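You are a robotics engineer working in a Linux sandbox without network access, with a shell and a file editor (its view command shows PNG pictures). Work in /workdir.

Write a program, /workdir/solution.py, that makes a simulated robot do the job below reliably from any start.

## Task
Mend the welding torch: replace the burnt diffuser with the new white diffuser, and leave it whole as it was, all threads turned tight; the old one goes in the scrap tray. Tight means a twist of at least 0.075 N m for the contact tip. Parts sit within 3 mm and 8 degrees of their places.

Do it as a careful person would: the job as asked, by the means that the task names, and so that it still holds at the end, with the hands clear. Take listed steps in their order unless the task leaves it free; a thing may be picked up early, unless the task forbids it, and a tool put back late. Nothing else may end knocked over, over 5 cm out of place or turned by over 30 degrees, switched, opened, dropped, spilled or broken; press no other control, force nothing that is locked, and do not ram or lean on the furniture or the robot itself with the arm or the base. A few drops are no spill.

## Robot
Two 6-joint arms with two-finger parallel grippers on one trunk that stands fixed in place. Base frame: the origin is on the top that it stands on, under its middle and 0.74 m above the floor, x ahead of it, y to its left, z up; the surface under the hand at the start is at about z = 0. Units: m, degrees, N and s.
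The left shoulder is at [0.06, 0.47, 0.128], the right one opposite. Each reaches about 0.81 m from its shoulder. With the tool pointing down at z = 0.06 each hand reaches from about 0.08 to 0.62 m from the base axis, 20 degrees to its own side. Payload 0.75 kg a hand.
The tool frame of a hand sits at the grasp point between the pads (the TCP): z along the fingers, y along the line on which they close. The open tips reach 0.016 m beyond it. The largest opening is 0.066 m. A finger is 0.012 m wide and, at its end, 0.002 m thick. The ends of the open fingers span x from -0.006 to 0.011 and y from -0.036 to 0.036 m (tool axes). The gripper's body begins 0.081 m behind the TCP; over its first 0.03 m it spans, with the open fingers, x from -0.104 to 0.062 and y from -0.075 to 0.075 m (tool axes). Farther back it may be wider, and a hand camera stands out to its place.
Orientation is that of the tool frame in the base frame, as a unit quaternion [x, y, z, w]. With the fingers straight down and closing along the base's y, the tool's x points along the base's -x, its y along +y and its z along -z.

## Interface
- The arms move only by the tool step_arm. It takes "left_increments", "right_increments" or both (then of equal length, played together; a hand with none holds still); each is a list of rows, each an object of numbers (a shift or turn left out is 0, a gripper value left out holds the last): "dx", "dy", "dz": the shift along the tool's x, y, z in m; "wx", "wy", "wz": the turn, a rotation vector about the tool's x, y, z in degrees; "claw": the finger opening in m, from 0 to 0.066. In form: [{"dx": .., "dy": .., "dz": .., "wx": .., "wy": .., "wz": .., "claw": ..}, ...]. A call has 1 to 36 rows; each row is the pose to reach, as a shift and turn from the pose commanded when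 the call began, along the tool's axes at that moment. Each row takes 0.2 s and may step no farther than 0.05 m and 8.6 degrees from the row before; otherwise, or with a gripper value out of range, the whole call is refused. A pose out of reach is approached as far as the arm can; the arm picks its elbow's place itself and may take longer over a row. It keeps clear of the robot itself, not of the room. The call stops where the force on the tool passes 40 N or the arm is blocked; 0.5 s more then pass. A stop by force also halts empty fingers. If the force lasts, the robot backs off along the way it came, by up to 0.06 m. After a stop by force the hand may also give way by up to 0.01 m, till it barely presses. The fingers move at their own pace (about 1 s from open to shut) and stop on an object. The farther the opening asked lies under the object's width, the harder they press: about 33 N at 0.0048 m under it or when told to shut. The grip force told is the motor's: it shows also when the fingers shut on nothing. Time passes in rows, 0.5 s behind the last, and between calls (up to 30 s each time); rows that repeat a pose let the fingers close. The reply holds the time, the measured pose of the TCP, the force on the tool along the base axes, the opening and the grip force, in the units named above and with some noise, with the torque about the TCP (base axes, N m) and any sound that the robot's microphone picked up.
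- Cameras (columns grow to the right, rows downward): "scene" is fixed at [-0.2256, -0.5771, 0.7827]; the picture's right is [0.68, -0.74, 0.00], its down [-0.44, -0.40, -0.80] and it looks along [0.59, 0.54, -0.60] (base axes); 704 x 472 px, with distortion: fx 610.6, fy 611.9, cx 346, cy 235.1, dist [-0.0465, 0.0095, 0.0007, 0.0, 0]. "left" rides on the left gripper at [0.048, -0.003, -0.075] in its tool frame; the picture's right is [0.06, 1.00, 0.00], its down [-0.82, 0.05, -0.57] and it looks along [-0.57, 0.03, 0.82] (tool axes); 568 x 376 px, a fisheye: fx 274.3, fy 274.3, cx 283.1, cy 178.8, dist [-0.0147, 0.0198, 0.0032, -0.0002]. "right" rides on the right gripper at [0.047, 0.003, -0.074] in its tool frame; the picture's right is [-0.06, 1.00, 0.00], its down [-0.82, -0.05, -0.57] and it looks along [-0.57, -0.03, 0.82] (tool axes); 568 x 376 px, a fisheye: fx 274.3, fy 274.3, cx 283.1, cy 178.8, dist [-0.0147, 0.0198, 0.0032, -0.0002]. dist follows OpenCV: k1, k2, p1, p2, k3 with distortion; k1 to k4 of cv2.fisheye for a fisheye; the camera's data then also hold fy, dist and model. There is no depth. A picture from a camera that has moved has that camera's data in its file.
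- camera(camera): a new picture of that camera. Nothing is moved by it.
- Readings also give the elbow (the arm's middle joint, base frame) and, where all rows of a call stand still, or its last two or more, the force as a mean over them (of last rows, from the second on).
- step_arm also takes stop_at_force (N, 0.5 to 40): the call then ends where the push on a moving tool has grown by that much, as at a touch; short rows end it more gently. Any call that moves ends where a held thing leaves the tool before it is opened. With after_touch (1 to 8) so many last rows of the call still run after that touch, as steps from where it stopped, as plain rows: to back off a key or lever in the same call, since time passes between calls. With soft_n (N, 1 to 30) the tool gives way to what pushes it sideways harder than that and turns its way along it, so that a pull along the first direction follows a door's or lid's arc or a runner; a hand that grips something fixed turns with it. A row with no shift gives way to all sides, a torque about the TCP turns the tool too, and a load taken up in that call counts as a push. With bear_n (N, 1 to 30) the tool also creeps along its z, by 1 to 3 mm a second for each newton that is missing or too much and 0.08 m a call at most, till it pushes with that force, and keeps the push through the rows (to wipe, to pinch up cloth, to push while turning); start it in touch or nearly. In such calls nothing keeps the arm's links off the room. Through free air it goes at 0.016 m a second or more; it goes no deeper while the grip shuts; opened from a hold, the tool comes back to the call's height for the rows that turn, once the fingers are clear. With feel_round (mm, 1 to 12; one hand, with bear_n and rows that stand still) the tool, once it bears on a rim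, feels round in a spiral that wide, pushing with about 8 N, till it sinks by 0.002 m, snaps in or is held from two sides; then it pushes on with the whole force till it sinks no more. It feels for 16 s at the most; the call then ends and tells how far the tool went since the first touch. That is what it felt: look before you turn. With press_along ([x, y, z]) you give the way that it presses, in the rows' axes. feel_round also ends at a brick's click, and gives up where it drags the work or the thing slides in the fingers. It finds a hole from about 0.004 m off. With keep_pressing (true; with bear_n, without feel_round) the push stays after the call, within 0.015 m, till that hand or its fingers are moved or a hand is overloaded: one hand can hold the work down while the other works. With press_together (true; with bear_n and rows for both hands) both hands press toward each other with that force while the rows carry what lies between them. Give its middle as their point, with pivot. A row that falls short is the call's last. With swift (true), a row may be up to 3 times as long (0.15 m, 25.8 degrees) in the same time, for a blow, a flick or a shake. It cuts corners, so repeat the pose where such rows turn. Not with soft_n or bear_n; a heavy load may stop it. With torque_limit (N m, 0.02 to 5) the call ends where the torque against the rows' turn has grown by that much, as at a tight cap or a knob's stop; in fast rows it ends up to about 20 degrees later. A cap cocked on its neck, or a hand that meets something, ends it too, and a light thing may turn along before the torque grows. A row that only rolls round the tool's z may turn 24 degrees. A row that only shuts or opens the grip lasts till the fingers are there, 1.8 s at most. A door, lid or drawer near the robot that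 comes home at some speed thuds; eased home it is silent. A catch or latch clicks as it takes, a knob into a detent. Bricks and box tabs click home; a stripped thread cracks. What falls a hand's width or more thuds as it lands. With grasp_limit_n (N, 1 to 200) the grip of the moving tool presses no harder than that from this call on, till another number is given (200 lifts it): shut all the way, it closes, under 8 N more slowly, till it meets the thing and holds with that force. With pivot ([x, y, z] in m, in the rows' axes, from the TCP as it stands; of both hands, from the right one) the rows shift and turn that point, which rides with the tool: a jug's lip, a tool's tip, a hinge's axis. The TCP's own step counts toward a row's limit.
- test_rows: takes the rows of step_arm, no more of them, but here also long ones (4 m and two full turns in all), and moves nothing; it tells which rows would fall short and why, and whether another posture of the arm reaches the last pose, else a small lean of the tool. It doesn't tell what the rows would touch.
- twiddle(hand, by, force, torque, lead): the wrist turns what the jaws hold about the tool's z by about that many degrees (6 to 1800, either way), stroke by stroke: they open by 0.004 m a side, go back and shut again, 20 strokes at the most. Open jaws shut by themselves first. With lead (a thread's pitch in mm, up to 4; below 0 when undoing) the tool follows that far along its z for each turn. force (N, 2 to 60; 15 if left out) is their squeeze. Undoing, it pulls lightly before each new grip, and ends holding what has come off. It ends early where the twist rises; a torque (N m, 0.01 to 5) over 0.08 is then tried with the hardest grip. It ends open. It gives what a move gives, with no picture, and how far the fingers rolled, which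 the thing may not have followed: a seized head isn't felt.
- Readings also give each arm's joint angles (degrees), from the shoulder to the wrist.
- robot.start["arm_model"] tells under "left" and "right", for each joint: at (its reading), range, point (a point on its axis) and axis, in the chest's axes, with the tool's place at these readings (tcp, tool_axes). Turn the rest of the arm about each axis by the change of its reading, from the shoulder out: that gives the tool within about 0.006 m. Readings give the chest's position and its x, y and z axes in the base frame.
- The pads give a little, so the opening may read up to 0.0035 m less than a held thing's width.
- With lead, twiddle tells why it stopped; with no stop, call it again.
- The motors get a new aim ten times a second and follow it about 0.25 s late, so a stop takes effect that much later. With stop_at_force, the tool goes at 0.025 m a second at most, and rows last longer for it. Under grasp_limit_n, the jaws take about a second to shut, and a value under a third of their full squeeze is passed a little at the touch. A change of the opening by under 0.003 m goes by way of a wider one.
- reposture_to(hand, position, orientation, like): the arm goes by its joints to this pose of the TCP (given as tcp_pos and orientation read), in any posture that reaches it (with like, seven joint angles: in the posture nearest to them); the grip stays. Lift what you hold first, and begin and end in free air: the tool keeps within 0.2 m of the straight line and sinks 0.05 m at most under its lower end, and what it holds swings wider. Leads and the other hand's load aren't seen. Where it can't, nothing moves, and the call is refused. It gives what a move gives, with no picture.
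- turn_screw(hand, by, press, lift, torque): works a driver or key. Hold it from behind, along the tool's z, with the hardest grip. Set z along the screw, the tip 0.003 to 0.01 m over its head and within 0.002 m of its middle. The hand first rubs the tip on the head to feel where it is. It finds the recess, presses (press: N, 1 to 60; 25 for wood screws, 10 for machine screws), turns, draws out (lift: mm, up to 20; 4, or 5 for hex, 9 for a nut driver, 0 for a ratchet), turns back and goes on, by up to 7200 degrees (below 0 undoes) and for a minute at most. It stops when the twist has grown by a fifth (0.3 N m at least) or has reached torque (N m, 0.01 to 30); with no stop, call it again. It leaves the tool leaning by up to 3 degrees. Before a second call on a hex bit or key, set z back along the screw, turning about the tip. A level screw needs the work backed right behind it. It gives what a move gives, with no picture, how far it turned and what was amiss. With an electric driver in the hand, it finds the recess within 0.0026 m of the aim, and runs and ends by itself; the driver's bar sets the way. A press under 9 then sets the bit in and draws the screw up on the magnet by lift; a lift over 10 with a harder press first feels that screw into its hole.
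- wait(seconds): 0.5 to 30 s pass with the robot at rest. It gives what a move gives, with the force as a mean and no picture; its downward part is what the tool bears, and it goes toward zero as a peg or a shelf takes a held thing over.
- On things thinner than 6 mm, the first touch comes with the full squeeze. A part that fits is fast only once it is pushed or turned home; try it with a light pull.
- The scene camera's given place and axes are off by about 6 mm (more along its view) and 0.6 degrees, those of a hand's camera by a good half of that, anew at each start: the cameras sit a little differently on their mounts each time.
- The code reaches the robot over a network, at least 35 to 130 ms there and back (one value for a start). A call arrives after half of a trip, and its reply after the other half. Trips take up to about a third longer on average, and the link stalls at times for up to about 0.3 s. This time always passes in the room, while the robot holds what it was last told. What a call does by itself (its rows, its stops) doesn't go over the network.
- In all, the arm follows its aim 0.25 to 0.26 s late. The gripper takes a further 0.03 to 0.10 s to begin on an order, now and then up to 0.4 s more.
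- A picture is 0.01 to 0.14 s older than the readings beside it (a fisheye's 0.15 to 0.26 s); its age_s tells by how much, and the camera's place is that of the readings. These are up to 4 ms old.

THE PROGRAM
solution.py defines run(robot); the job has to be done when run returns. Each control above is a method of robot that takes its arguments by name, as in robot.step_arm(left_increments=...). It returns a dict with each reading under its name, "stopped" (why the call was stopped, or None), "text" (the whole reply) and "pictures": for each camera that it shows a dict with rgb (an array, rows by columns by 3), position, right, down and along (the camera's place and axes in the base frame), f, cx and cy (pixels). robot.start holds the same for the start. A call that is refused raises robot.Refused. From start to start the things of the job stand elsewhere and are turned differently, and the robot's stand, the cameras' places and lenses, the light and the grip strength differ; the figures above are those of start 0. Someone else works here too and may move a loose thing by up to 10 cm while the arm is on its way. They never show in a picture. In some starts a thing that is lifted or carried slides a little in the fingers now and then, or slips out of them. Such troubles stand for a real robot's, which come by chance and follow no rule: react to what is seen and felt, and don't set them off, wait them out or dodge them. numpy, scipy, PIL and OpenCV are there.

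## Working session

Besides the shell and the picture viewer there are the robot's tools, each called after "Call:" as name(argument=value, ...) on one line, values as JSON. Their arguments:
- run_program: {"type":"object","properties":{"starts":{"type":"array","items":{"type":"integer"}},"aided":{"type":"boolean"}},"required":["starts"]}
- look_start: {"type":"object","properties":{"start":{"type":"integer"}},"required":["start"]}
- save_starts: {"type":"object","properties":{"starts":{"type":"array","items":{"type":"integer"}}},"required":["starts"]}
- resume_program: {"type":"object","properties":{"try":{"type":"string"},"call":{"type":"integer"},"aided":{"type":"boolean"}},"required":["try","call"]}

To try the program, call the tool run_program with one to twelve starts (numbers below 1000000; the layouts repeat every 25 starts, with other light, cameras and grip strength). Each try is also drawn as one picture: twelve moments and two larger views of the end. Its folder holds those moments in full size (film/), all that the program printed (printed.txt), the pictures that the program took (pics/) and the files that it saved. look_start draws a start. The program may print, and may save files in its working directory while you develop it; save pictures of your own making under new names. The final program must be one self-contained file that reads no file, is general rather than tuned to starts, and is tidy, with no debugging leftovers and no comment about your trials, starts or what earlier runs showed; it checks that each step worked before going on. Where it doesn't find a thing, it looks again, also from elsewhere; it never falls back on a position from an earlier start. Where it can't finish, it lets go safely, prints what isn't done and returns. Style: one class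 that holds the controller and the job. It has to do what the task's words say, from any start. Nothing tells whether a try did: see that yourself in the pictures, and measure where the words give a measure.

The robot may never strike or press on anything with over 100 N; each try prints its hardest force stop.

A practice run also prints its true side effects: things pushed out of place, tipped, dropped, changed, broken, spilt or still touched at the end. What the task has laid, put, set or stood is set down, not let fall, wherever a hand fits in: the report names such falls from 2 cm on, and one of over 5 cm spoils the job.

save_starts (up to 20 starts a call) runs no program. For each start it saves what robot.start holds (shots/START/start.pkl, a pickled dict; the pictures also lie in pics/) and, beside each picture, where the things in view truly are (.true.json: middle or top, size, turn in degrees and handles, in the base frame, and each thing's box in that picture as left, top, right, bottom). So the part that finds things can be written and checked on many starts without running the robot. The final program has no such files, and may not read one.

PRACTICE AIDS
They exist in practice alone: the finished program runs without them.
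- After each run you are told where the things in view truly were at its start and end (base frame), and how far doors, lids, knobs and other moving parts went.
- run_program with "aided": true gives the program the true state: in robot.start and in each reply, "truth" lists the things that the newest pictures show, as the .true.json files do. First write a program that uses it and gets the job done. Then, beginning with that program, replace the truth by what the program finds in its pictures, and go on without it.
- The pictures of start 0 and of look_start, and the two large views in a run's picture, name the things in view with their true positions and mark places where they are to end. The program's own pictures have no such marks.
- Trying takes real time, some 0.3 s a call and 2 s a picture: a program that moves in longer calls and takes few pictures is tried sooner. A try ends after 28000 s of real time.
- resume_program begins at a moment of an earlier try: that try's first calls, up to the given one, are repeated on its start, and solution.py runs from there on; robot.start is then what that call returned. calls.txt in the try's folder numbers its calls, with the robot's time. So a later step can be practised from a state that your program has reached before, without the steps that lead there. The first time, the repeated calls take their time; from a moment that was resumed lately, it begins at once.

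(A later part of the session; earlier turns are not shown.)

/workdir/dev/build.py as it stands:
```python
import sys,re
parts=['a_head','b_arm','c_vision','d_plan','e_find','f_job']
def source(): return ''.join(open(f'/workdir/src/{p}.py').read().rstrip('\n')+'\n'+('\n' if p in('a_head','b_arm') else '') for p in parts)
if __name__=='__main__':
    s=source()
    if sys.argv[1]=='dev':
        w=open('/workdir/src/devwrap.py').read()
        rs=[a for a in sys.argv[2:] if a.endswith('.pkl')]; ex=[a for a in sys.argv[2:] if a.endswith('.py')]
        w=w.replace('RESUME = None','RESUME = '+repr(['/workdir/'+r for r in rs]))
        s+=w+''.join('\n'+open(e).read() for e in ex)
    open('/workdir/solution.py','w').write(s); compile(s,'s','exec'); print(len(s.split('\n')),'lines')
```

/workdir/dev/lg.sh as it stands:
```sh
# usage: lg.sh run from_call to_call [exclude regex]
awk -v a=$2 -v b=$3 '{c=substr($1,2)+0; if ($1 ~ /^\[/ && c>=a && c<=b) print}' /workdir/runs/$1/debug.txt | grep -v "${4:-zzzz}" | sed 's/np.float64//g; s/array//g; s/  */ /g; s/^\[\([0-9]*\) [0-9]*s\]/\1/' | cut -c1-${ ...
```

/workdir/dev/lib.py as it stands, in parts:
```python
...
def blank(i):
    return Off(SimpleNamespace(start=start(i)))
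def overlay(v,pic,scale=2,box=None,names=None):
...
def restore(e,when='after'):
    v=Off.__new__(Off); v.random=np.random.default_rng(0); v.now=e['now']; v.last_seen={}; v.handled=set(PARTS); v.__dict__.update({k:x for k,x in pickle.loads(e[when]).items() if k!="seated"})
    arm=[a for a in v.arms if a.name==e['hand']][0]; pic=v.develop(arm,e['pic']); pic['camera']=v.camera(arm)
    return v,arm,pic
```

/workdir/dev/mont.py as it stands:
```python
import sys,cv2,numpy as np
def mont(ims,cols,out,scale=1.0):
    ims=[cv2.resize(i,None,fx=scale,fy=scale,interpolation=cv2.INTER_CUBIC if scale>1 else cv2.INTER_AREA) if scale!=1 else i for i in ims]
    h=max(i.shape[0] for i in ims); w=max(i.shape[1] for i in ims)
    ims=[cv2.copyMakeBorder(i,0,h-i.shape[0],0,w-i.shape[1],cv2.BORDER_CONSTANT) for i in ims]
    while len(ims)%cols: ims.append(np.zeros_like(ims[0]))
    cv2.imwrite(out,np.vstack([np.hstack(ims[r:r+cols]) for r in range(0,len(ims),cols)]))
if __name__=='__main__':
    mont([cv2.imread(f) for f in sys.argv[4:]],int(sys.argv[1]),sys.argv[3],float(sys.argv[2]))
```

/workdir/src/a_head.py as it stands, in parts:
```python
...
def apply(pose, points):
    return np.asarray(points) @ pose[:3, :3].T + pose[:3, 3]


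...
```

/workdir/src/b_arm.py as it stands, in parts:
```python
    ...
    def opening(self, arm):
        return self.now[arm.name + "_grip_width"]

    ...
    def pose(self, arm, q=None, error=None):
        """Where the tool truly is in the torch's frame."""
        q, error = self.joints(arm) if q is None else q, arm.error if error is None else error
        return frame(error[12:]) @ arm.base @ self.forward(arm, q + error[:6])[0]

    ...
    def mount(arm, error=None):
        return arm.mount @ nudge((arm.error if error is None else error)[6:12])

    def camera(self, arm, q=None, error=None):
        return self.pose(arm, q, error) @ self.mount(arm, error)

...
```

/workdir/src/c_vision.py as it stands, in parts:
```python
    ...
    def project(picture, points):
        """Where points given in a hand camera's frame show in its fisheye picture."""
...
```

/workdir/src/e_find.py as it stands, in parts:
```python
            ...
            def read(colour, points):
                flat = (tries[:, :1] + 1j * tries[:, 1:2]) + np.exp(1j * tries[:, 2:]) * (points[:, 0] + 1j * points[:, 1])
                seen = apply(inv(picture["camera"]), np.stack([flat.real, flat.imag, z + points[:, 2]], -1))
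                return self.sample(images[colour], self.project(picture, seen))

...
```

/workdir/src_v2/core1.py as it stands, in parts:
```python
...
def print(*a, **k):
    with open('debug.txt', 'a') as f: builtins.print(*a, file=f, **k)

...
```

Call:
run_program(starts=[2,4,3,12,7,0,8,14,16,10], aided=true)

```text
start 2: the program ran to its end; ended at 645 s after 409 calls; force stops 0; side effects: none; picture: runs/023_start2/film.png
truly, at the start (base frame, m): white diffuser middle [0.335, 0.137, 0.02], turned 96.0 degrees; contact tip middle [0.31, 0.15, 0.163], turned -90.0 degrees; gas nozzle middle [0.31, 0.15, 0.145], turned -90.0 degrees; torch scrap top [0.26, -0.09, 0.004], turned -90.0 degrees; torch leaflet middle [0.523, 0.208, 0.133], turned -91.0 degrees
truly, at the end (base frame, m): contact tip middle [0.31, 0.15, 0.163], turned 150.0 degrees; gas nozzle middle [0.31, 0.15, 0.145], turned -94.0 degrees; burnt diffuser middle [0.261, -0.088, 0.016], turned 129.0 degrees; torch scrap top [0.26, -0.09, 0.004], turned -90.0 degrees; torch leaflet middle [0.523, 0.208, 0.133], turned -91.0 degrees
The torch is mended.

start 4: the program ran to its end; ended at 604 s after 416 calls; force stops 0; side effects: none; picture: runs/023_start4/film.png
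truly, at the start (base frame, m): white diffuser middle [0.352, 0.163, 0.009], turned -169.0 degrees; gas nozzle middle [0.36, 0.1, 0.145], turned -90.0 degrees; torch scrap top [0.31, -0.14, 0.004], turned -90.0 degrees; torch leaflet middle [0.587, 0.128, 0.133], turned -94.0 degrees
truly, at the end (base frame, m): contact tip middle [0.36, 0.1, 0.163], turned 148.0 degrees; gas nozzle middle [0.36, 0.1, 0.145], turned -93.0 degrees; burnt diffuser middle [0.308, -0.14, 0.016], turned -51.0 degrees; torch scrap top [0.31, -0.14, 0.004], turned -90.0 degrees; scrap tray middle [0.31, -0.14, 0.015], turned -90.0 degrees
The torch is mended.

start 3: the program ran to its end; ended at 619 s after 408 calls; force stops 0; side effects: none; picture: runs/023_start3/film.png
truly, at the start (base frame, m): white diffuser middle [0.325, 0.04, 0.02], turned -46.0 degrees; contact tip middle [0.36, 0.05, 0.163], turned -90.0 degrees; gas nozzle middle [0.36, 0.05, 0.145], turned -90.0 degrees; torch scrap top [0.31, -0.19, 0.004], turned -90.0 degrees; scrap tray middle [0.31, -0.19, 0.015], turned -90.0 degrees; torch leaflet middle [0.529, 0.002, 0.133], turned -79.0 degrees
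truly, at the end (base frame, m): contact tip middle [0.36, 0.05, 0.163], turned 147.0 degrees; gas nozzle middle [0.36, 0.049, 0.145], turned -95.0 degrees; burnt diffuser middle [0.31, -0.189, 0.016], turned -109.0 degrees; torch scrap top [0.31, -0.19, 0.004], turned -90.0 degrees; scrap tray middle [0.31, -0.19, 0.015], turned -90.0 degrees
The torch is mended.

start 12: the program ran to its end; ended at 612 s after 432 calls; force stops 0; side effects: none; picture: runs/023_start12/film.png
truly, at the start (base frame, m): white diffuser middle [0.438, 0.155, 0.012], turned -164.0 degrees; gas nozzle middle [0.36, 0.1, 0.145], turned -90.0 degrees; torch scrap top [0.31, -0.14, 0.004], turned -90.0 degrees; torch leaflet middle [0.635, 0.038, 0.133], turned -95.0 degrees
truly, at the end (base frame, m): contact tip middle [0.36, 0.1, 0.162], turned 59.0 degrees; gas nozzle middle [0.36, 0.099, 0.145], turned -94.0 degrees; burnt diffuser middle [0.312, -0.136, 0.016], turned -142.0 degrees; torch scrap top [0.31, -0.14, 0.004], turned -90.0 degrees; scrap tray middle [0.31, -0.14, 0.015], turned -90.0 degrees
Trouble: the new diffuser is no longer where it was
The torch is mended.

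start 7: the program ran to its end; ended at 828 s after 612 calls; force stops 0; side effects: none; picture: runs/023_start7/film.png
truly, at the start (base frame, m): white diffuser middle [0.283, 0.08, 0.012], turned 94.0 degrees; contact tip middle [0.26, 0.0, 0.163], turned -90.0 degrees; gas nozzle middle [0.26, 0.0, 0.145], turned -90.0 degrees; torch scrap top [0.21, -0.24, 0.004], turned -90.0 degrees; torch leaflet middle [0.48, -0.098, 0.133], turned -97.0 degrees; scrap tray middle [0.21, -0.24, 0.015], turned -90.0 degrees
truly, at the end (base frame, m): contact tip middle [0.26, 0.0, 0.163], turned 145.0 degrees; gas nozzle middle [0.261, -0.001, 0.145], turned -90.0 degrees; burnt diffuser middle [0.215, -0.242, 0.016], turned -101.0 degrees; torch scrap top [0.21, -0.24, 0.004], turned -90.0 degrees; scrap tray middle [0.21, -0.24, 0.015], turned -90.0 degrees
Trouble: the old diffuser couldn't be made out
Trouble: the old diffuser couldn't be made out
Trouble: the old diffuser couldn't be made out
Trouble: the old diffuser couldn't be made out
Trouble: the old diffuser couldn't be made out
Trouble: the old diffuser couldn't be made out
Trouble: the old diffuser couldn't be made out
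Trouble: the old diffuser couldn't be made out
Trouble: the old diffuser couldn't be made out
Trouble: the old diffuser couldn't be made out
The torch is mended.

start 0: the program ran to its end; ended at 1262 s after 928 calls; force stops 0; side effects: none; picture: runs/023_start0/film.png
truly, at the start (base frame, m): white diffuser middle [0.354, 0.126, 0.02], turned -41.0 degrees; contact tip middle [0.31, 0.15, 0.163], turned -90.0 degrees; gas nozzle middle [0.31, 0.15, 0.145], turned -90.0 degrees; torch scrap top [0.26, -0.09, 0.004], turned -90.0 degrees; torch leaflet middle [0.513, 0.069, 0.133], turned -92.0 degrees
truly, at the end (base frame, m): white diffuser middle [0.354, 0.126, 0.02], turned -41.0 degrees; contact tip middle [0.31, 0.15, 0.168], turned -89.0 degrees; gas nozzle middle [0.178, 0.138, 0.042], turned -113.0 degrees; burnt diffuser middle [0.26, -0.09, 0.016], turned 118.0 degrees; torch scrap top [0.26, -0.09, 0.004], turned -90.0 degrees
Trouble: one hand alone can't swap the diffusers
Trouble: the left arm was stopped
Trouble: the tip slipped out of the fingers
Trouble: one hand alone can't swap the diffusers
Trouble: one hand alone can't swap the diffusers
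Trouble: one hand alone can't swap the diffusers
Trouble: one hand alone can't swap the diffusers
Trouble: one hand alone can't swap the diffusers
Trouble: one hand alone can't swap the diffusers
Trouble: one hand alone can't swap the diffusers
Trouble: one hand alone can't swap the diffusers
Trouble: one hand alone can't swap the diffusers
Trouble: the tip doesn't turn
Trouble: the tip doesn't turn
Trouble: the tip doesn't turn
Trouble: the tip doesn't turn
Not done: the new diffuser isn't on; the tip isn't tightened; the nozzle isn't back on

start 8: the program ran to its end; ended at 577 s after 393 calls; force stops 0; side effects: none; picture: runs/023_start8/film.png
truly, at the start (base frame, m): white diffuser middle [0.332, 0.058, 0.012], turned 23.0 degrees; contact tip middle [0.26, 0.05, 0.163], turned -90.0 degrees; gas nozzle middle [0.26, 0.05, 0.145], turned -90.0 degrees; torch scrap top [0.21, -0.19, 0.004], turned -90.0 degrees; torch leaflet middle [0.468, 0.172, 0.133], turned -87.0 degrees; scrap tray middle [0.21, -0.19, 0.015], turned -90.0 degrees
truly, at the end (base frame, m): contact tip middle [0.26, 0.05, 0.163], turned 149.0 degrees; gas nozzle middle [0.26, 0.05, 0.145], turned -84.0 degrees; burnt diffuser middle [0.21, -0.187, 0.016], turned -90.0 degrees; torch scrap top [0.21, -0.19, 0.004], turned -90.0 degrees; scrap tray middle [0.21, -0.19, 0.015], turned -90.0 degrees
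The torch is mended.

start 14: the program ran to its end; ended at 410 s after 263 calls; force stops 0; side effects: none; picture: runs/023_start14/film.png
truly, at the start (base frame, m): white diffuser middle [0.257, 0.003, 0.02], turned 95.0 degrees; contact tip middle [0.26, 0.1, 0.163], turned -90.0 degrees; gas nozzle middle [0.26, 0.1, 0.145], turned -90.0 degrees; torch scrap top [0.21, -0.14, 0.004], turned -90.0 degrees; torch leaflet middle [0.429, 0.115, 0.133], turned -93.0 degrees; scrap tray middle [0.21, -0.14, 0.015], turned -90.0 degrees
truly, at the end (base frame, m): white diffuser middle [0.257, 0.003, 0.02], turned 95.0 degrees; contact tip middle [0.26, 0.1, 0.163], turned -90.0 degrees; gas nozzle middle [0.26, 0.1, 0.145], turned -90.0 degrees; torch scrap top [0.21, -0.14, 0.004], turned -90.0 degrees; scrap tray middle [0.21, -0.14, 0.015], turned -90.0 degrees
Trouble: the fingers met something on their way to the nozzle
Trouble: the fingers met something on their way to the nozzle
Trouble: the fingers met something on their way to the nozzle
Trouble: the fingers met something on their way to the nozzle
Trouble: the fingers met something on their way to the nozzle
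Trouble: the fingers met something on their way to the nozzle
Trouble: the fingers met something on their way to the nozzle
Trouble: the fingers met something on their way to the nozzle
Trouble: the fingers met something on their way to the nozzle
Trouble: the fingers met something on their way to the nozzle
Trouble: the fingers met something on their way to the nozzle
Trouble: the fingers met something on their way to the nozzle
Trouble: the fingers met something on their way to the nozzle
Trouble: the fingers met something on their way to the nozzle
Trouble: the fingers met something on their way to the nozzle
Not done: the new diffuser isn't on; the tip isn't tightened; the nozzle isn't back on; the old diffuser isn't in the tray

start 16: the program ran to its end; ended at 605 s after 404 calls; force stops 0; side effects: none; picture: runs/023_start16/film.png
truly, at the start (base frame, m): white diffuser middle [0.386, 0.059, 0.012], turned 9.0 degrees; contact tip middle [0.31, 0.0, 0.163], turned -90.0 degrees; gas nozzle middle [0.31, 0.0, 0.145], turned -90.0 degrees; torch scrap top [0.26, -0.24, 0.004], turned -90.0 degrees; scrap tray middle [0.26, -0.24, 0.015], turned -90.0 degrees; torch leaflet middle [0.597, -0.044, 0.133], turned -87.0 degrees
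truly, at the end (base frame, m): contact tip middle [0.31, 0.0, 0.163], turned 104.0 degrees; gas nozzle middle [0.311, -0.001, 0.146], turned -70.0 degrees; burnt diffuser middle [0.259, -0.24, 0.016], turned -108.0 degrees; torch scrap top [0.26, -0.24, 0.004], turned -90.0 degrees; scrap tray middle [0.26, -0.24, 0.015], turned -90.0 degrees
The torch is mended.

start 10: the program ran to its end; ended at 681 s after 456 calls; force stops 0; side effects: none; picture: runs/023_start10/film.png
truly, at the start (base frame, m): white diffuser middle [0.215, 0.283, 0.026], turned 80.0 degrees; contact tip middle [0.26, 0.05, 0.163], turned -90.0 degrees; gas nozzle middle [0.26, 0.05, 0.145], turned -90.0 degrees; torch scrap top [0.21, -0.19, 0.004], turned -90.0 degrees; torch leaflet middle [0.474, -0.041, 0.133], turned -100.0 degrees; scrap tray middle [0.21, -0.19, 0.015], turned -90.0 degrees
truly, at the end (base frame, m): contact tip middle [0.26, 0.05, 0.163], turned 148.0 degrees; gas nozzle middle [0.261, 0.049, 0.145], turned -97.0 degrees; burnt diffuser middle [0.21, -0.188, 0.016], turned -91.0 degrees; torch scrap top [0.21, -0.19, 0.004], turned -90.0 degrees; scrap tray middle [0.21, -0.19, 0.015], turned -90.0 degrees
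The torch is mended.
```

```bash
cd /workdir; grep -n "MARK\|trouble\|carry\|spotted\|TRUE" runs/023_start14/debug.txt | cut -c1-170 | head -30; bash dev/lg.sh 023_start14 0 60 "search\|locate\|refine" | tail -40
```

```text
6:[7 11s]       TRUE new diffuser [ -3. -97.  20.] tilt 0 yaw 95.0 | mine-true None
7:[7 11s]       TRUE tip [  0.   0. 163.] tilt 0 yaw -90.0 | mine-true None
8:[7 11s]       TRUE nozzle [  0.   0. 145.] tilt 0 yaw -90.0 | mine-true None
13:[7 11s] spotted leaflet 0.83 [72.5 12.2  0. ] [0. 0. 1.]
17:[7 11s] spotted tray 0.62 [ -45.5 -248.    -0. ] [0. 0. 1.]
28:[7 11s] spotted new diffuser 0.88 [  0.  -98.    7.6] [-0.  0.  1.]
48:[23 44s] MARK surveyed call 23 cpu 4
49:[23 44s] MARK nozzle call 23 cpu 9
50:[23 44s] carry nozzle left 0 0.01 [-121.   35.    0.]
63:[34 70s] trouble the fingers met something on their way to the nozzle
68:[41 78s] MARK nozzle call 41 cpu 16
69:[41 78s] carry nozzle left 0 0.01 [-121.   35.    0.]
80:[50 93s] trouble the fingers met something on their way to the nozzle
85:[57 101s] MARK nozzle call 57 cpu 23
86:[57 101s] carry nozzle left 0 0.01 [-121.   35.    0.]
97:[66 117s] trouble the fingers met something on their way to the nozzle
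102:[73 124s] MARK nozzle call 73 cpu 30
103:[73 124s] carry nozzle left 0 0.01 [-121.   35.    0.]
114:[82 140s] trouble the fingers met something on their way to the nozzle
119:[89 148s] MARK nozzle call 89 cpu 37
120:[89 148s] carry nozzle left 0 0.01 [-121.   35.    0.]
131:[98 164s] trouble the fingers met something on their way to the nozzle
136:[105 171s] MARK nozzle call 105 cpu 44
137:[105 171s] carry nozzle left 0 0.01 [-121.   35.    0.]
148:[114 187s] trouble the fingers met something on their way to the nozzle
154:[122 196s] MARK nozzle call 122 cpu 51
155:[122 196s] carry nozzle left 0 0.01 [-121.   35.    0.]
166:[131 213s] trouble the fingers met something on their way to the nozzle
171:[138 220s] MARK nozzle call 138 cpu 59
172:[138 220s] carry nozzle left 0 0.01 [-121.   35.    0.]
23 MARK surveyed call 23 cpu 4
23 MARK nozzle call 23 cpu 9
23 carry nozzle left 0 0.01 [-121. 35. 0.]
23 travel right 0 0 0.85 1.0 [ 8. -33. 114. -2. 100. 11.]
24 travel left 0 0 0.85 1.0 [ 65. 11. 69. -1. 101. -4.]
27 LOOK 6 left True tcp [ -0.6 -0.8 265.3] err [ 0.7 -0.7 0.6 1.1 -1.2 -1.9]
27 settle [0.64 0.29 0.07] [ 0.9 -0.06 -3.28]
28 settle [-0.39 -0.03 0.06] [ 0.34 -0. 2.14]
29 settle [-0.73 -0.09 0. ] [ 0.34 -1.37 1.47]
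30 feed [-12. 12. 93.5] [ 0.6 -1.9] [4.14, -8.32, 3.41]
31 feed [-12. 13.4 80.1] [ 1.3 -0.9] [2.78, -5.81, 3.09]
32 feed [-12. 13.3 66.8] [ 1.2 -0.6] [2.76, -5.21, 2.64]
33 feed [-12. 13.3 53.5] [-0.2 -0.6] [2.27, -5.16, 2.78]
34 feed [-12. 4.5 49.1] [ 0. -1.2] [1.94, -4.49, 13.37]
34 trouble the fingers met something on their way to the nozzle
37 feed [12. 9.1 35.9] [ 0.4 -1.2] [-0.79, 1.69, -3.76]
38 feed [12. 13.3 22.6] [-0.1 -0.4] [-0.89, 1.81, -3.46]
39 feed [12. 12.5 10.1] [0.5 0.2] [-0.96, 1.95, -3.71]
40 feed [10.1 10.6 -0.5] [ 0.2 -0.2] [-1.37, 2.08, -3.86]
41 MARK nozzle call 41 cpu 16
41 carry nozzle left 0 0.01 [-121. 35. 0.]
41 travel left 0 0 0.85 1.0 [ 65. 11. 70. -1. 101. -4.]
44 LOOK 7 left True tcp [ -0.1 0.1 262.6] err [ 0.7 -0.7 0.6 1.1 -1.2 -1.9]
44 settle [ 0.04 -0.06 -0.14] [ 0.47 -1.05 -0.59]
45 feed [-12. 12.5 95.1] [ 0.7 -1. ] [1.98, -5.01, 3.96]
46 feed [-12. 11.1 84. ] [0.4 0.2] [2.45, -4.73, 3.25]
47 feed [-12. 11.4 72.5] [-0.8 -0.5] [4.23, -8.29, 2.86]
48 feed [-12. 13. 59.6] [ 0.3 -0.1] [1.92, -4.48, 2.97]
49 feed [-12. 10. 49.6] [ 0.3 -0. ] [1.75, -5.6, 5.85]
50 feed [-12. 0.3 49.3] [ 0.4 -0.5] [1.63, -5.82, 16.19]
50 trouble the fingers met something on their way to the nozzle
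53 feed [12. 11.8 33.2] [-0. -0.5] [-0.88, 1.87, -3.46]
54 feed [12. 13.3 19.9] [ 0.1 -0.4] [-1.57, 3.34, -3.77]
55 feed [12. 13.3 6.6] [ 0.2 -1. ] [-1.38, 3.18, -3.91]
56 feed [6.6 6.4 0.2] [0.4 0.3] [-1.48, 2.56, -3.85]
57 MARK nozzle call 57 cpu 23
57 carry nozzle left 0 0.01 [-121. 35. 0.]
57 travel left 0 0 0.85 1.0 [ 65. 11. 70. -1. 100. -4.]
60 LOOK 8 left True tcp [ 0.5 -1.1 263.3] err [ 0.7 -0.7 0.6 1.1 -1.2 -1.9]
60 settle [0.1 0.05 0.1 ] [-0.13 0.12 -1.35]
```

```bash
cd /workdir && grep "MARK\|trouble\|carry\|spotted\|TRUE\|TEXT" runs/023_start0/debug.txt | sed 's/np.float64//g; s/array//g; s/  */ /g' | cut -c1-190 | head -70
```

```text
[7 10s] TRUE new diffuser [ 44. -24. 20.] tilt 0 yaw -41.0 | mine-true None
[7 10s] TRUE tip [ 0. 0. 163.] tilt 0 yaw -90.0 | mine-true None
[7 10s] TRUE nozzle [ 0. 0. 145.] tilt 0 yaw -90.0 | mine-true None
[7 10s] spotted leaflet 0.78 [101. -71.9 0. ] [0. 0. 1.]
[7 10s] spotted tray 0.85 [ -50.5 -239.3 0. ] [-0. 0. 1.]
[7 10s] spotted new diffuser 0.9 [ 47.5 -23.5 -0.3] [-0. -0. 1.]
[23 44s] MARK surveyed call 23 cpu 4
[23 44s] MARK nozzle call 23 cpu 6
[23 44s] carry nozzle left 0 0.04 [-135. -9. 0.]
[44 75s] TEXT step_arm None ['heard: pop']
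[56 91s] TRUE nozzle [-132. -6. 101.] tilt 2 yaw -113.0 | mine-true (([-1.2, 0.3, 0.8]), 0.2)
[75 112s] TRUE nozzle [-132. -12. 42.] tilt 0 yaw -113.0 | mine-true (([-2.6, 2.6, -0. ]), 0.0)
[75 112s] spotted nozzle 0.95 [-133.5 -12.2 0.3] [-0. -0. 1.]
[75 112s] MARK unscrew call 75 cpu 12
[143 208s] MARK old call 143 cpu 12
[143 208s] carry old diffuser right 42 1.17 [ -51. -239. 4.]
[147 219s] TRUE tip [-70. 347. 253.] tilt 1 yaw 91.0 | mine-true (([2.3, 4. , 2.1]), 0.9)
[155 228s] TRUE tip [-71. 347. 253.] tilt 1 yaw 91.0 | mine-true (([2.3, 4. , 2. ]), 0.8)
[164 240s] TRUE old diffuser [ -95. -233. 238.] tilt 43 yaw -154.0 | mine-true (([-1. , -1. , 1.1]), 43.0)
[164 240s] spotted tray 0.85 [ -51. -241.3 0. ] [-0. 0. 1.]
[167 245s] TRUE old diffuser [ -51. -240. 49.] tilt 2 yaw 117.0 | mine-true (([-0.6, -0.6, 0.4]), 0.4)
[183 263s] TRUE tip [-72. 347. 254.] tilt 1 yaw 91.0 | mine-true (([2.5, 4. , 1.7]), 1.1)
[183 263s] spotted old diffuser 1.0 [ -50. -242.1 4.1] [-0. 0. 1.]
[186 268s] TRUE old diffuser [ -50. -240. 16.] tilt 0 yaw 118.0 | mine-true (([-0.1, -2.1, 0.1]), 0.1)
[186 268s] spotted tray 0.63 [ -51.5 -241.5 0. ] [-0. -0. 1.]
[186 268s] MARK new call 186 cpu 17
[190 278s] TRUE tip [ -2. 2. 215.] tilt 0 yaw 30.0 | mine-true (([-0.2, 0.5, -0.3]), 0.1)
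[201 291s] TRUE tip [ 4. 3. 176.] tilt 0 yaw 29.0 | mine-true (([-0.5, 0.2, 0.6]), 0.4)
[217 309s] spotted tip 0.79 [ -0.1 0. 145. ] [-0. -0. 1.]
[217 309s] trouble one hand alone can't swap the diffusers
[228 322s] MARK unscrew call 228 cpu 24
[243 345s] TEXT step_arm stopped in row 1 (left hand): the held thing left the tool; the commanded pose is now the measured one ['stopped in row 1 (left hand): the held thing left the tool; 
[245 348s] trouble the left arm was stopped
[246 349s] trouble the tip slipped out of the fingers
[256 360s] TRUE tip [ 0. 0. 168.] tilt 0 yaw 7.0 | mine-true None
[256 360s] MARK unscrew call 256 cpu 28
[285 404s] MARK new call 285 cpu 28
[288 411s] TRUE tip [ 0. -1. 213.] tilt 1 yaw 89.0 | mine-true (([-0.9, 1.3, -0.4]), 0.2)
[300 424s] TRUE tip [ 5. 2. 177.] tilt 1 yaw 89.0 | mine-true (([-1. , 1. , -0.1]), 0.2)
[318 444s] spotted tip 0.79 [ -0.3 0.3 145.6] [-0. 0. 1.]
[318 444s] trouble one hand alone can't swap the diffusers
[329 458s] MARK unscrew call 329 cpu 35
[347 486s] MARK new call 347 cpu 35
[350 492s] TRUE tip [ 0. 1. 214.] tilt 1 yaw -150.0 | mine-true (([-0.6, 0.7, 0.2]), 0.1)
[362 506s] TRUE tip [ 5. 2. 176.] tilt 1 yaw -150.0 | mine-true (([-0.9, 1. , 0.4]), 0.6)
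[378 524s] spotted tip 0.79 [ -0.2 0.1 144.3] [-0. -0. 1.]
[378 524s] trouble one hand alone can't swap the diffusers
[389 537s] MARK unscrew call 389 cpu 41
[414 576s] MARK new call 414 cpu 42
[417 582s] TRUE tip [ 0. 0. 213.] tilt 1 yaw -150.0 | mine-true (([-0.6, 1. , -0.2]), 0.1)
[429 595s] TRUE tip [ 5. 2. 179.] tilt 0 yaw -150.0 | mine-true (([-0.6, 1.1, -0.3]), 0.2)
[445 613s] spotted tip 0.81 [ 0. -0.2 144.2] [ 0. -0. 1.]
[445 613s] trouble one hand alone can't swap the diffusers
[456 626s] MARK unscrew call 456 cpu 48
[481 664s] MARK new call 481 cpu 48
[484 671s] TRUE tip [ 1. 0. 214.] tilt 1 yaw -150.0 | mine-true (([-1.4, 1.4, -0.9]), 0.1)
[496 684s] TRUE tip [ 5. 2. 177.] tilt 0 yaw -150.0 | mine-true (([-0.7, 1.1, 0.8]), 0.3)
[509 698s] spotted tip 0.8 [ -0.3 0.3 145.4] [-0. 0. 1.]
[509 698s] trouble one hand alone can't swap the diffusers
[520 712s] MARK unscrew call 520 cpu 55
[537 739s] MARK new call 537 cpu 55
[540 745s] TRUE tip [ 0. 0. 214.] tilt 1 yaw -30.0 | mine-true (([-1.1, 0.3, -0.3]), 0.1)
[553 760s] TRUE tip [ 5. 2. 178.] tilt 0 yaw -30.0 | mine-true (([-0.4, 0.9, 0.4]), 0.6)
[565 772s] spotted tip 0.82 [ -0.2 0.1 144.9] [-0. -0. 1.]
[565 772s] trouble one hand alone can't swap the diffusers
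[576 786s] MARK unscrew call 576 cpu 62
[593 813s] MARK new call 593 cpu 62
[596 819s] TRUE tip [ -1. 1. 213.] tilt 0 yaw 90.0 | mine-true (([-0.6, 0.3, -0.5]), 0.3)
[608 832s] TRUE tip [ 5. 2. 177.] tilt 0 yaw 91.0 | mine-true (([-0.6, 0.5, 1. ]), 0.0)
[621 847s] spotted tip 0.79 [ 0.1 -0.2 144.1] [ 0. -0. 1.]
```

View /workdir/runs/023_start14/film.png

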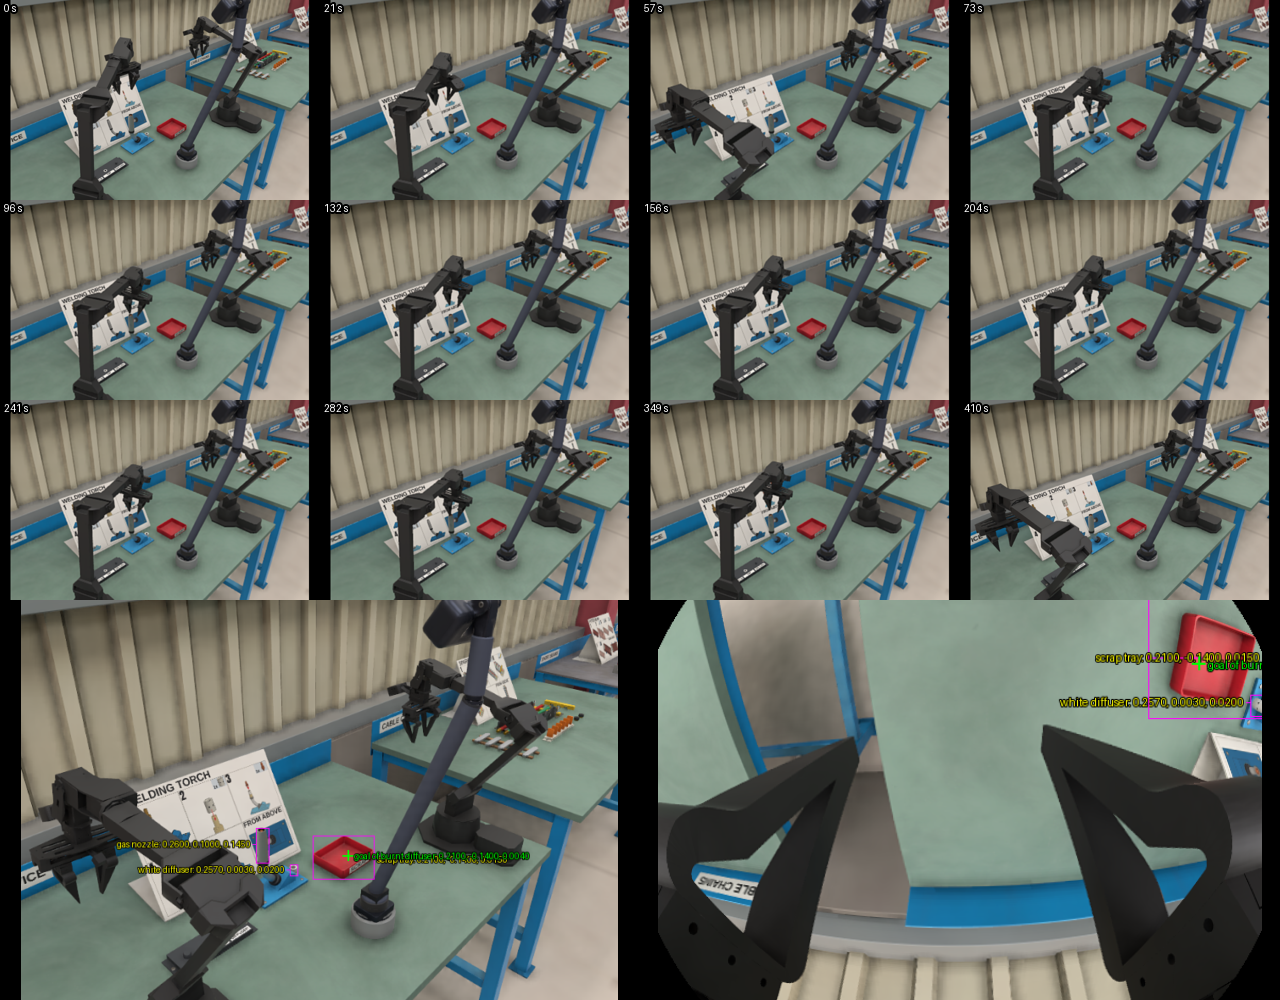

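```bash
cd /workdir && bash dev/lg.sh 023_start14 0 23 "search\|locate\|settle" | tail -40; cat > /tmp/a.py <<'EOF'
exec(open('/workdir/dev/lib.py').read())
log=pickle.load(open('/workdir/runs/023_start14/log.pkl','rb'))
ims=[]
for i in (0,6,7):
    v,arm,pic=restore(log[i]); ims.append(overlay(v,pic,2 if i else 1,(140,60,424,340) if i else None))
cv2.imwrite('/workdir/v/a.png',np.hstack(ims[1:]))
cv2.imwrite('/workdir/v/b.png',ims[0])
EOF
python3 /tmp/a.py
```

```text
2 calibrate left 83 84 [ 0.18 -0.03 -0.05] [ 0.9 -3.3 8.5]
2 travel right 0 0 0.85 1.0 [ 9. -33. 114. 0. 99. 9.]
3 travel left 0 0 0.85 1.0 [-10. -33. 114. -0. 99. -10.]
4 travel left 0 0 0.85 1.0 [ 63. 19. 43. 0. 118. 63.]
7 LOOK 0 left False tcp [250.2 97.5 334.3] err [0. 0. 0. 0. 0. 0.]
7 TRUE new diffuser [ -3. -97. 20.] tilt 0 yaw 95.0 | mine-true None
7 TRUE tip [ 0. 0. 163.] tilt 0 yaw -90.0 | mine-true None
7 TRUE nozzle [ 0. 0. 145.] tilt 0 yaw -90.0 | mine-true None
7 refine left 259 345 [ 1.27 -2.28 0.51] [12.5 17.2 10.8]
7 refine left 260 346 [-0.01 -0.01 0. ] [0. 0. 0.]
7 spotted leaflet 0.83 [72.5 12.2 0. ] [0. 0. 1.]
7 spotted tray 0.62 [ -45.5 -248. -0. ] [0. 0. 1.]
7 spotted new diffuser 0.88 [ 0. -98. 7.6] [-0. 0. 1.]
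7 travel left 0 0 0.85 1.0 [ 68. 1. 80. -2. 100. 68.]
10 refine left 233 428 [-0.42 -0.65 0.98] [-1.4 2. -2.4]
10 LOOK 1 left False tcp [-34. 39.6 277.6] err [ 0.1 0.1 -0.2 2. -0.8 -0.7]
10 travel left 0 0 0.85 1.0 [ 59. 7. 72. -2. 102. -122.]
13 refine left 289 388 [ 1.05 -1.77 0.72] [2.2 3.8 4. ]
13 LOOK 2 left True tcp [ 29.4 42. 274.4] err [ 0.8 -0.3 0.8 1.2 -1. -1.6]
13 calibrate right 84 84 [-0.27 0.04 -0.13] [2.8 1.3 1.5]
13 travel left 0 0 0.85 1.0 [-10. -33. 113. -1. 100. -8.]
14 travel right 0 0 0.85 1.0 [-73. 16. 55. 2. 89. -74.]
17 LOOK 3 right False tcp [ -41.1 -116.5 308. ] err [0. 0. 0. 0. 0. 0.]
17 refine right 258 278 [-2.46 -0.66 2.27] [ -9.6 -10.1 -13.8]
17 refine right 259 277 [-0. 0.01 0.02] [ 0.2 -0.1 -0. ]
17 travel right 0 0 0.85 1.0 [-74. 25. 52. -1. 84. -74.]
20 refine right 381 402 [-0.08 -0.1 0.03] [ 0.3 -0.1 1.2]
20 LOOK 4 right True tcp [-64. -49.9 254.2] err [ 1.1 0. -0.3 1.9 -1. -1.3]
20 travel right 0 0 0.85 1.0 [-67. 31. 40. -3. 90. 113.]
23 refine right 343 355 [-0.4 0.07 0.03] [ 0.3 -3. -1.3]
23 LOOK 5 right True tcp [ 7.7 -51.4 261.9] err [ 1.3 0.2 -0.4 1.7 -0.9 -1.1]
23 MARK surveyed call 23 cpu 4
23 MARK nozzle call 23 cpu 9
23 carry nozzle left 0 0.01 [-121. 35. 0.]
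23 travel right 0 0 0.85 1.0 [ 8. -33. 114. -2. 100. 11.]
```

View /workdir/v/a.png

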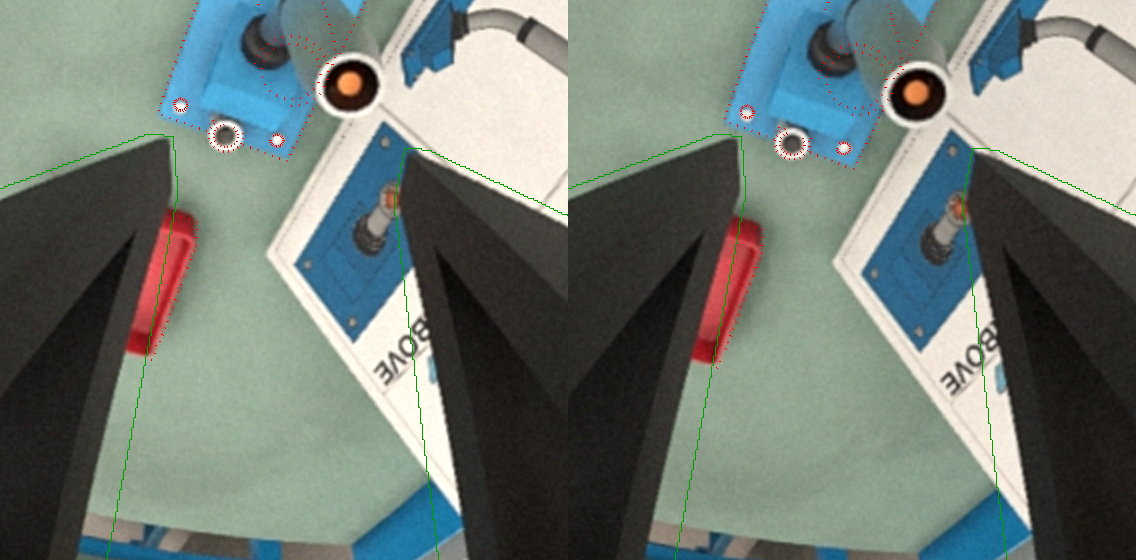

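```bash
cd /workdir && cat > /tmp/a.py <<'EOF'
exec(open('/workdir/dev/lib.py').read())
log=pickle.load(open('/workdir/runs/023_start14/log.pkl','rb'))
v,arm,pic=restore(log[6])
print(arm.mount, pic['cx'],pic['cy'],pic['f'],pic['dist'])
print(arm.error[6:12])
print(v.pose(arm))
for z in (0.016,.05,.078,.2):
    print(z, v.project(pic,apply(inv(v.mount(arm)),[(0,0,z),(0,.02,z),(0,-.02,z)])).round(1).tolist())
print(v.project(pic,apply(inv(pic['camera']),[(0,0,.187)])))
print(v.opening(arm))
for i in range(25):
    b=blank(i); print(i,[ (a.mount[:3,3]*1e3).round(1).tolist()+a.mount[:3,2].round(2).tolist() for a in b.arms])
cv2.imwrite('/workdir/v/a.png',overlay(v,pic,2))
EOF
python3 /tmp/a.py
```

```text
[[ 0.0608 -0.8164 -0.5743  0.0483]
 [ 0.9982  0.049   0.036  -0.0038]
 [-0.0012 -0.5754  0.8178 -0.0747]
 [ 0.      0.      0.      1.    ]] 283.1 178.8 274.3 [-0.0147  0.0198  0.0032 -0.0002]
[ 0.0111 -0.0073 -0.0011  0.0015 -0.0027  0.0084]
[[-0.3408  0.9401  0.0051 -0.0006]
 [ 0.9401  0.3408 -0.0113 -0.0008]
 [-0.0123  0.0009 -0.9999  0.2653]
 [ 0.      0.      0.      1.    ]]
0.016 [[282.8, 153.2], [339.9, 156.6], [225.2, 150.5]]
0.05 [[283.3, 116.8], [326.9, 119.7], [239.4, 114.9]]
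0.078 [[283.6, 98.2], [319.9, 100.7], [247.0, 96.6]]
0.2 [[284.0, 60.7], [304.9, 62.1], [263.2, 59.7]]
[[285.104   95.4513]]
0.04
0 [[49.0, -2.5, -74.9, -0.57, 0.03, 0.82], [46.6, 3.7, -73.8, -0.57, -0.03, 0.82]]
1 [[48.9, -2.7, -74.5, -0.58, 0.04, 0.82], [47.1, 3.4, -74.5, -0.58, -0.03, 0.82]]
2 [[49.0, -3.1, -74.5, -0.57, 0.03, 0.82], [47.4, 3.5, -74.3, -0.58, -0.03, 0.82]]
3 [[47.6, -1.7, -74.7, -0.57, 0.03, 0.82], [47.4, 1.5, -74.2, -0.57, -0.04, 0.82]]
4 [[48.5, -2.2, -74.5, -0.58, 0.03, 0.82], [46.7, 2.2, -74.5, -0.57, -0.03, 0.82]]
5 [[48.6, -2.2, -74.6, -0.57, 0.03, 0.82], [46.7, 2.7, -74.3, -0.57, -0.03, 0.82]]
6 [[48.4, -1.6, -74.6, -0.57, 0.03, 0.82], [47.7, 2.3, -73.9, -0.58, -0.03, 0.82]]
7 [[48.0, -3.9, -74.8, -0.57, 0.04, 0.82], [48.8, 4.2, -74.3, -0.57, -0.03, 0.82]]
8 [[49.1, -2.7, -74.6, -0.57, 0.03, 0.82], [47.1, 3.5, -74.6, -0.57, -0.03, 0.82]]
9 [[47.1, -3.4, -74.7, -0.57, 0.03, 0.82], [48.9, 2.8, -74.3, -0.57, -0.04, 0.82]]
10 [[47.5, -3.1, -74.7, -0.57, 0.04, 0.82], [49.2, 2.4, -74.4, -0.58, -0.03, 0.82]]
11 [[48.4, -3.2, -74.5, -0.57, 0.03, 0.82], [47.9, 4.2, -74.3, -0.58, -0.04, 0.82]]
12 [[47.0, -2.1, -74.5, -0.57, 0.03, 0.82], [48.1, 1.4, -74.5, -0.58, -0.04, 0.82]]
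13 [[47.4, -2.3, -74.6, -0.57, 0.03, 0.82], [47.7, 1.9, -74.4, -0.57, -0.03, 0.82]]
14 [[48.3, -3.8, -74.7, -0.57, 0.04, 0.82], [48.1, 4.1, -74.4, -0.57, -0.03, 0.82]]
15 [[48.7, -3.0, -74.6, -0.57, 0.04, 0.82], [47.3, 3.3, -74.1, -0.57, -0.03, 0.82]]
16 [[46.7, -2.8, -74.6, -0.57, 0.03, 0.82], [48.9, 2.0, -74.3, -0.58, -0.04, 0.82]]
17 [[48.4, -1.6, -74.6, -0.57, 0.03, 0.82], [46.7, 2.1, -74.6, -0.57, -0.03, 0.82]]
18 [[48.1, -1.8, -74.8, -0.57, 0.03, 0.82], [47.0, 2.4, -74.4, -0.57, -0.03, 0.82]]
19 [[46.9, -3.1, -74.8, -0.57, 0.04, 0.82], [49.0, 2.4, -74.5, -0.57, -0.03, 0.82]]
20 [[47.4, -3.6, -74.5, -0.57, 0.03, 0.82], [48.9, 3.0, -74.4, -0.57, -0.04, 0.82]]
21 [[48.6, -2.5, -74.2, -0.58, 0.03, 0.82], [46.9, 2.9, -74.6, -0.57, -0.03, 0.82]]
22 [[48.7, -3.5, -74.7, -0.57, 0.04, 0.82], [47.8, 3.8, -74.4, -0.57, -0.03, 0.82]]
23 [[46.7, -3.5, -75.0, -0.57, 0.03, 0.82], [49.5, 2.3, -74.2, -0.57, -0.03, 0.82]]
24 [[48.6, -2.6, -74.4, -0.57, 0.03, 0.82], [46.9, 2.9, -74.7, -0.57, -0.03, 0.82]]
```

View /workdir/v/a.png

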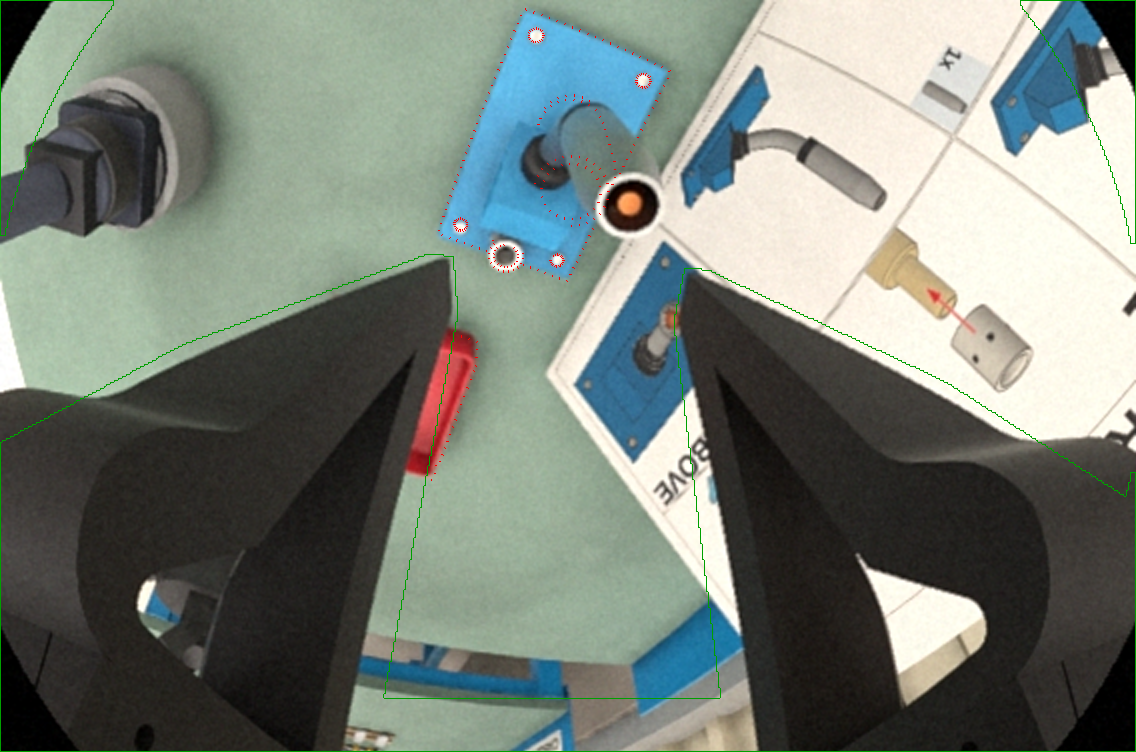

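```bash
cd /workdir && cat > /tmp/a.py <<'EOF'
exec(open('/workdir/dev/lib.py').read())
log=pickle.load(open('/workdir/runs/023_start14/log.pkl','rb'))
v1,arm1,_=restore(log[1],'before')
v,arm,pic=restore(log[0]); arm.error,arm.base=arm1.error,arm1.base; v.places=v1.places; pic['camera']=v.camera(arm)
print(np.degrees(arm.error[:6]),np.degrees(np.sqrt(np.diag(arm1.covariance))[:6]))
ims=[overlay(v,pic,2,(134,0,434,300))]
for i in (1,2):
    v,arm,pic=restore(log[i]); ims.append(overlay(v,pic,2,(134,0,434,300)))
cv2.imwrite('/workdir/v/a.png',np.hstack(ims))
EOF
python3 /tmp/a.py
```

```text
[ 0.1027  0.0716 -0.2183  2.0156 -0.7736 -0.6787] [0.5626 0.8395 1.1664 0.2389 0.5748 0.5757]
```

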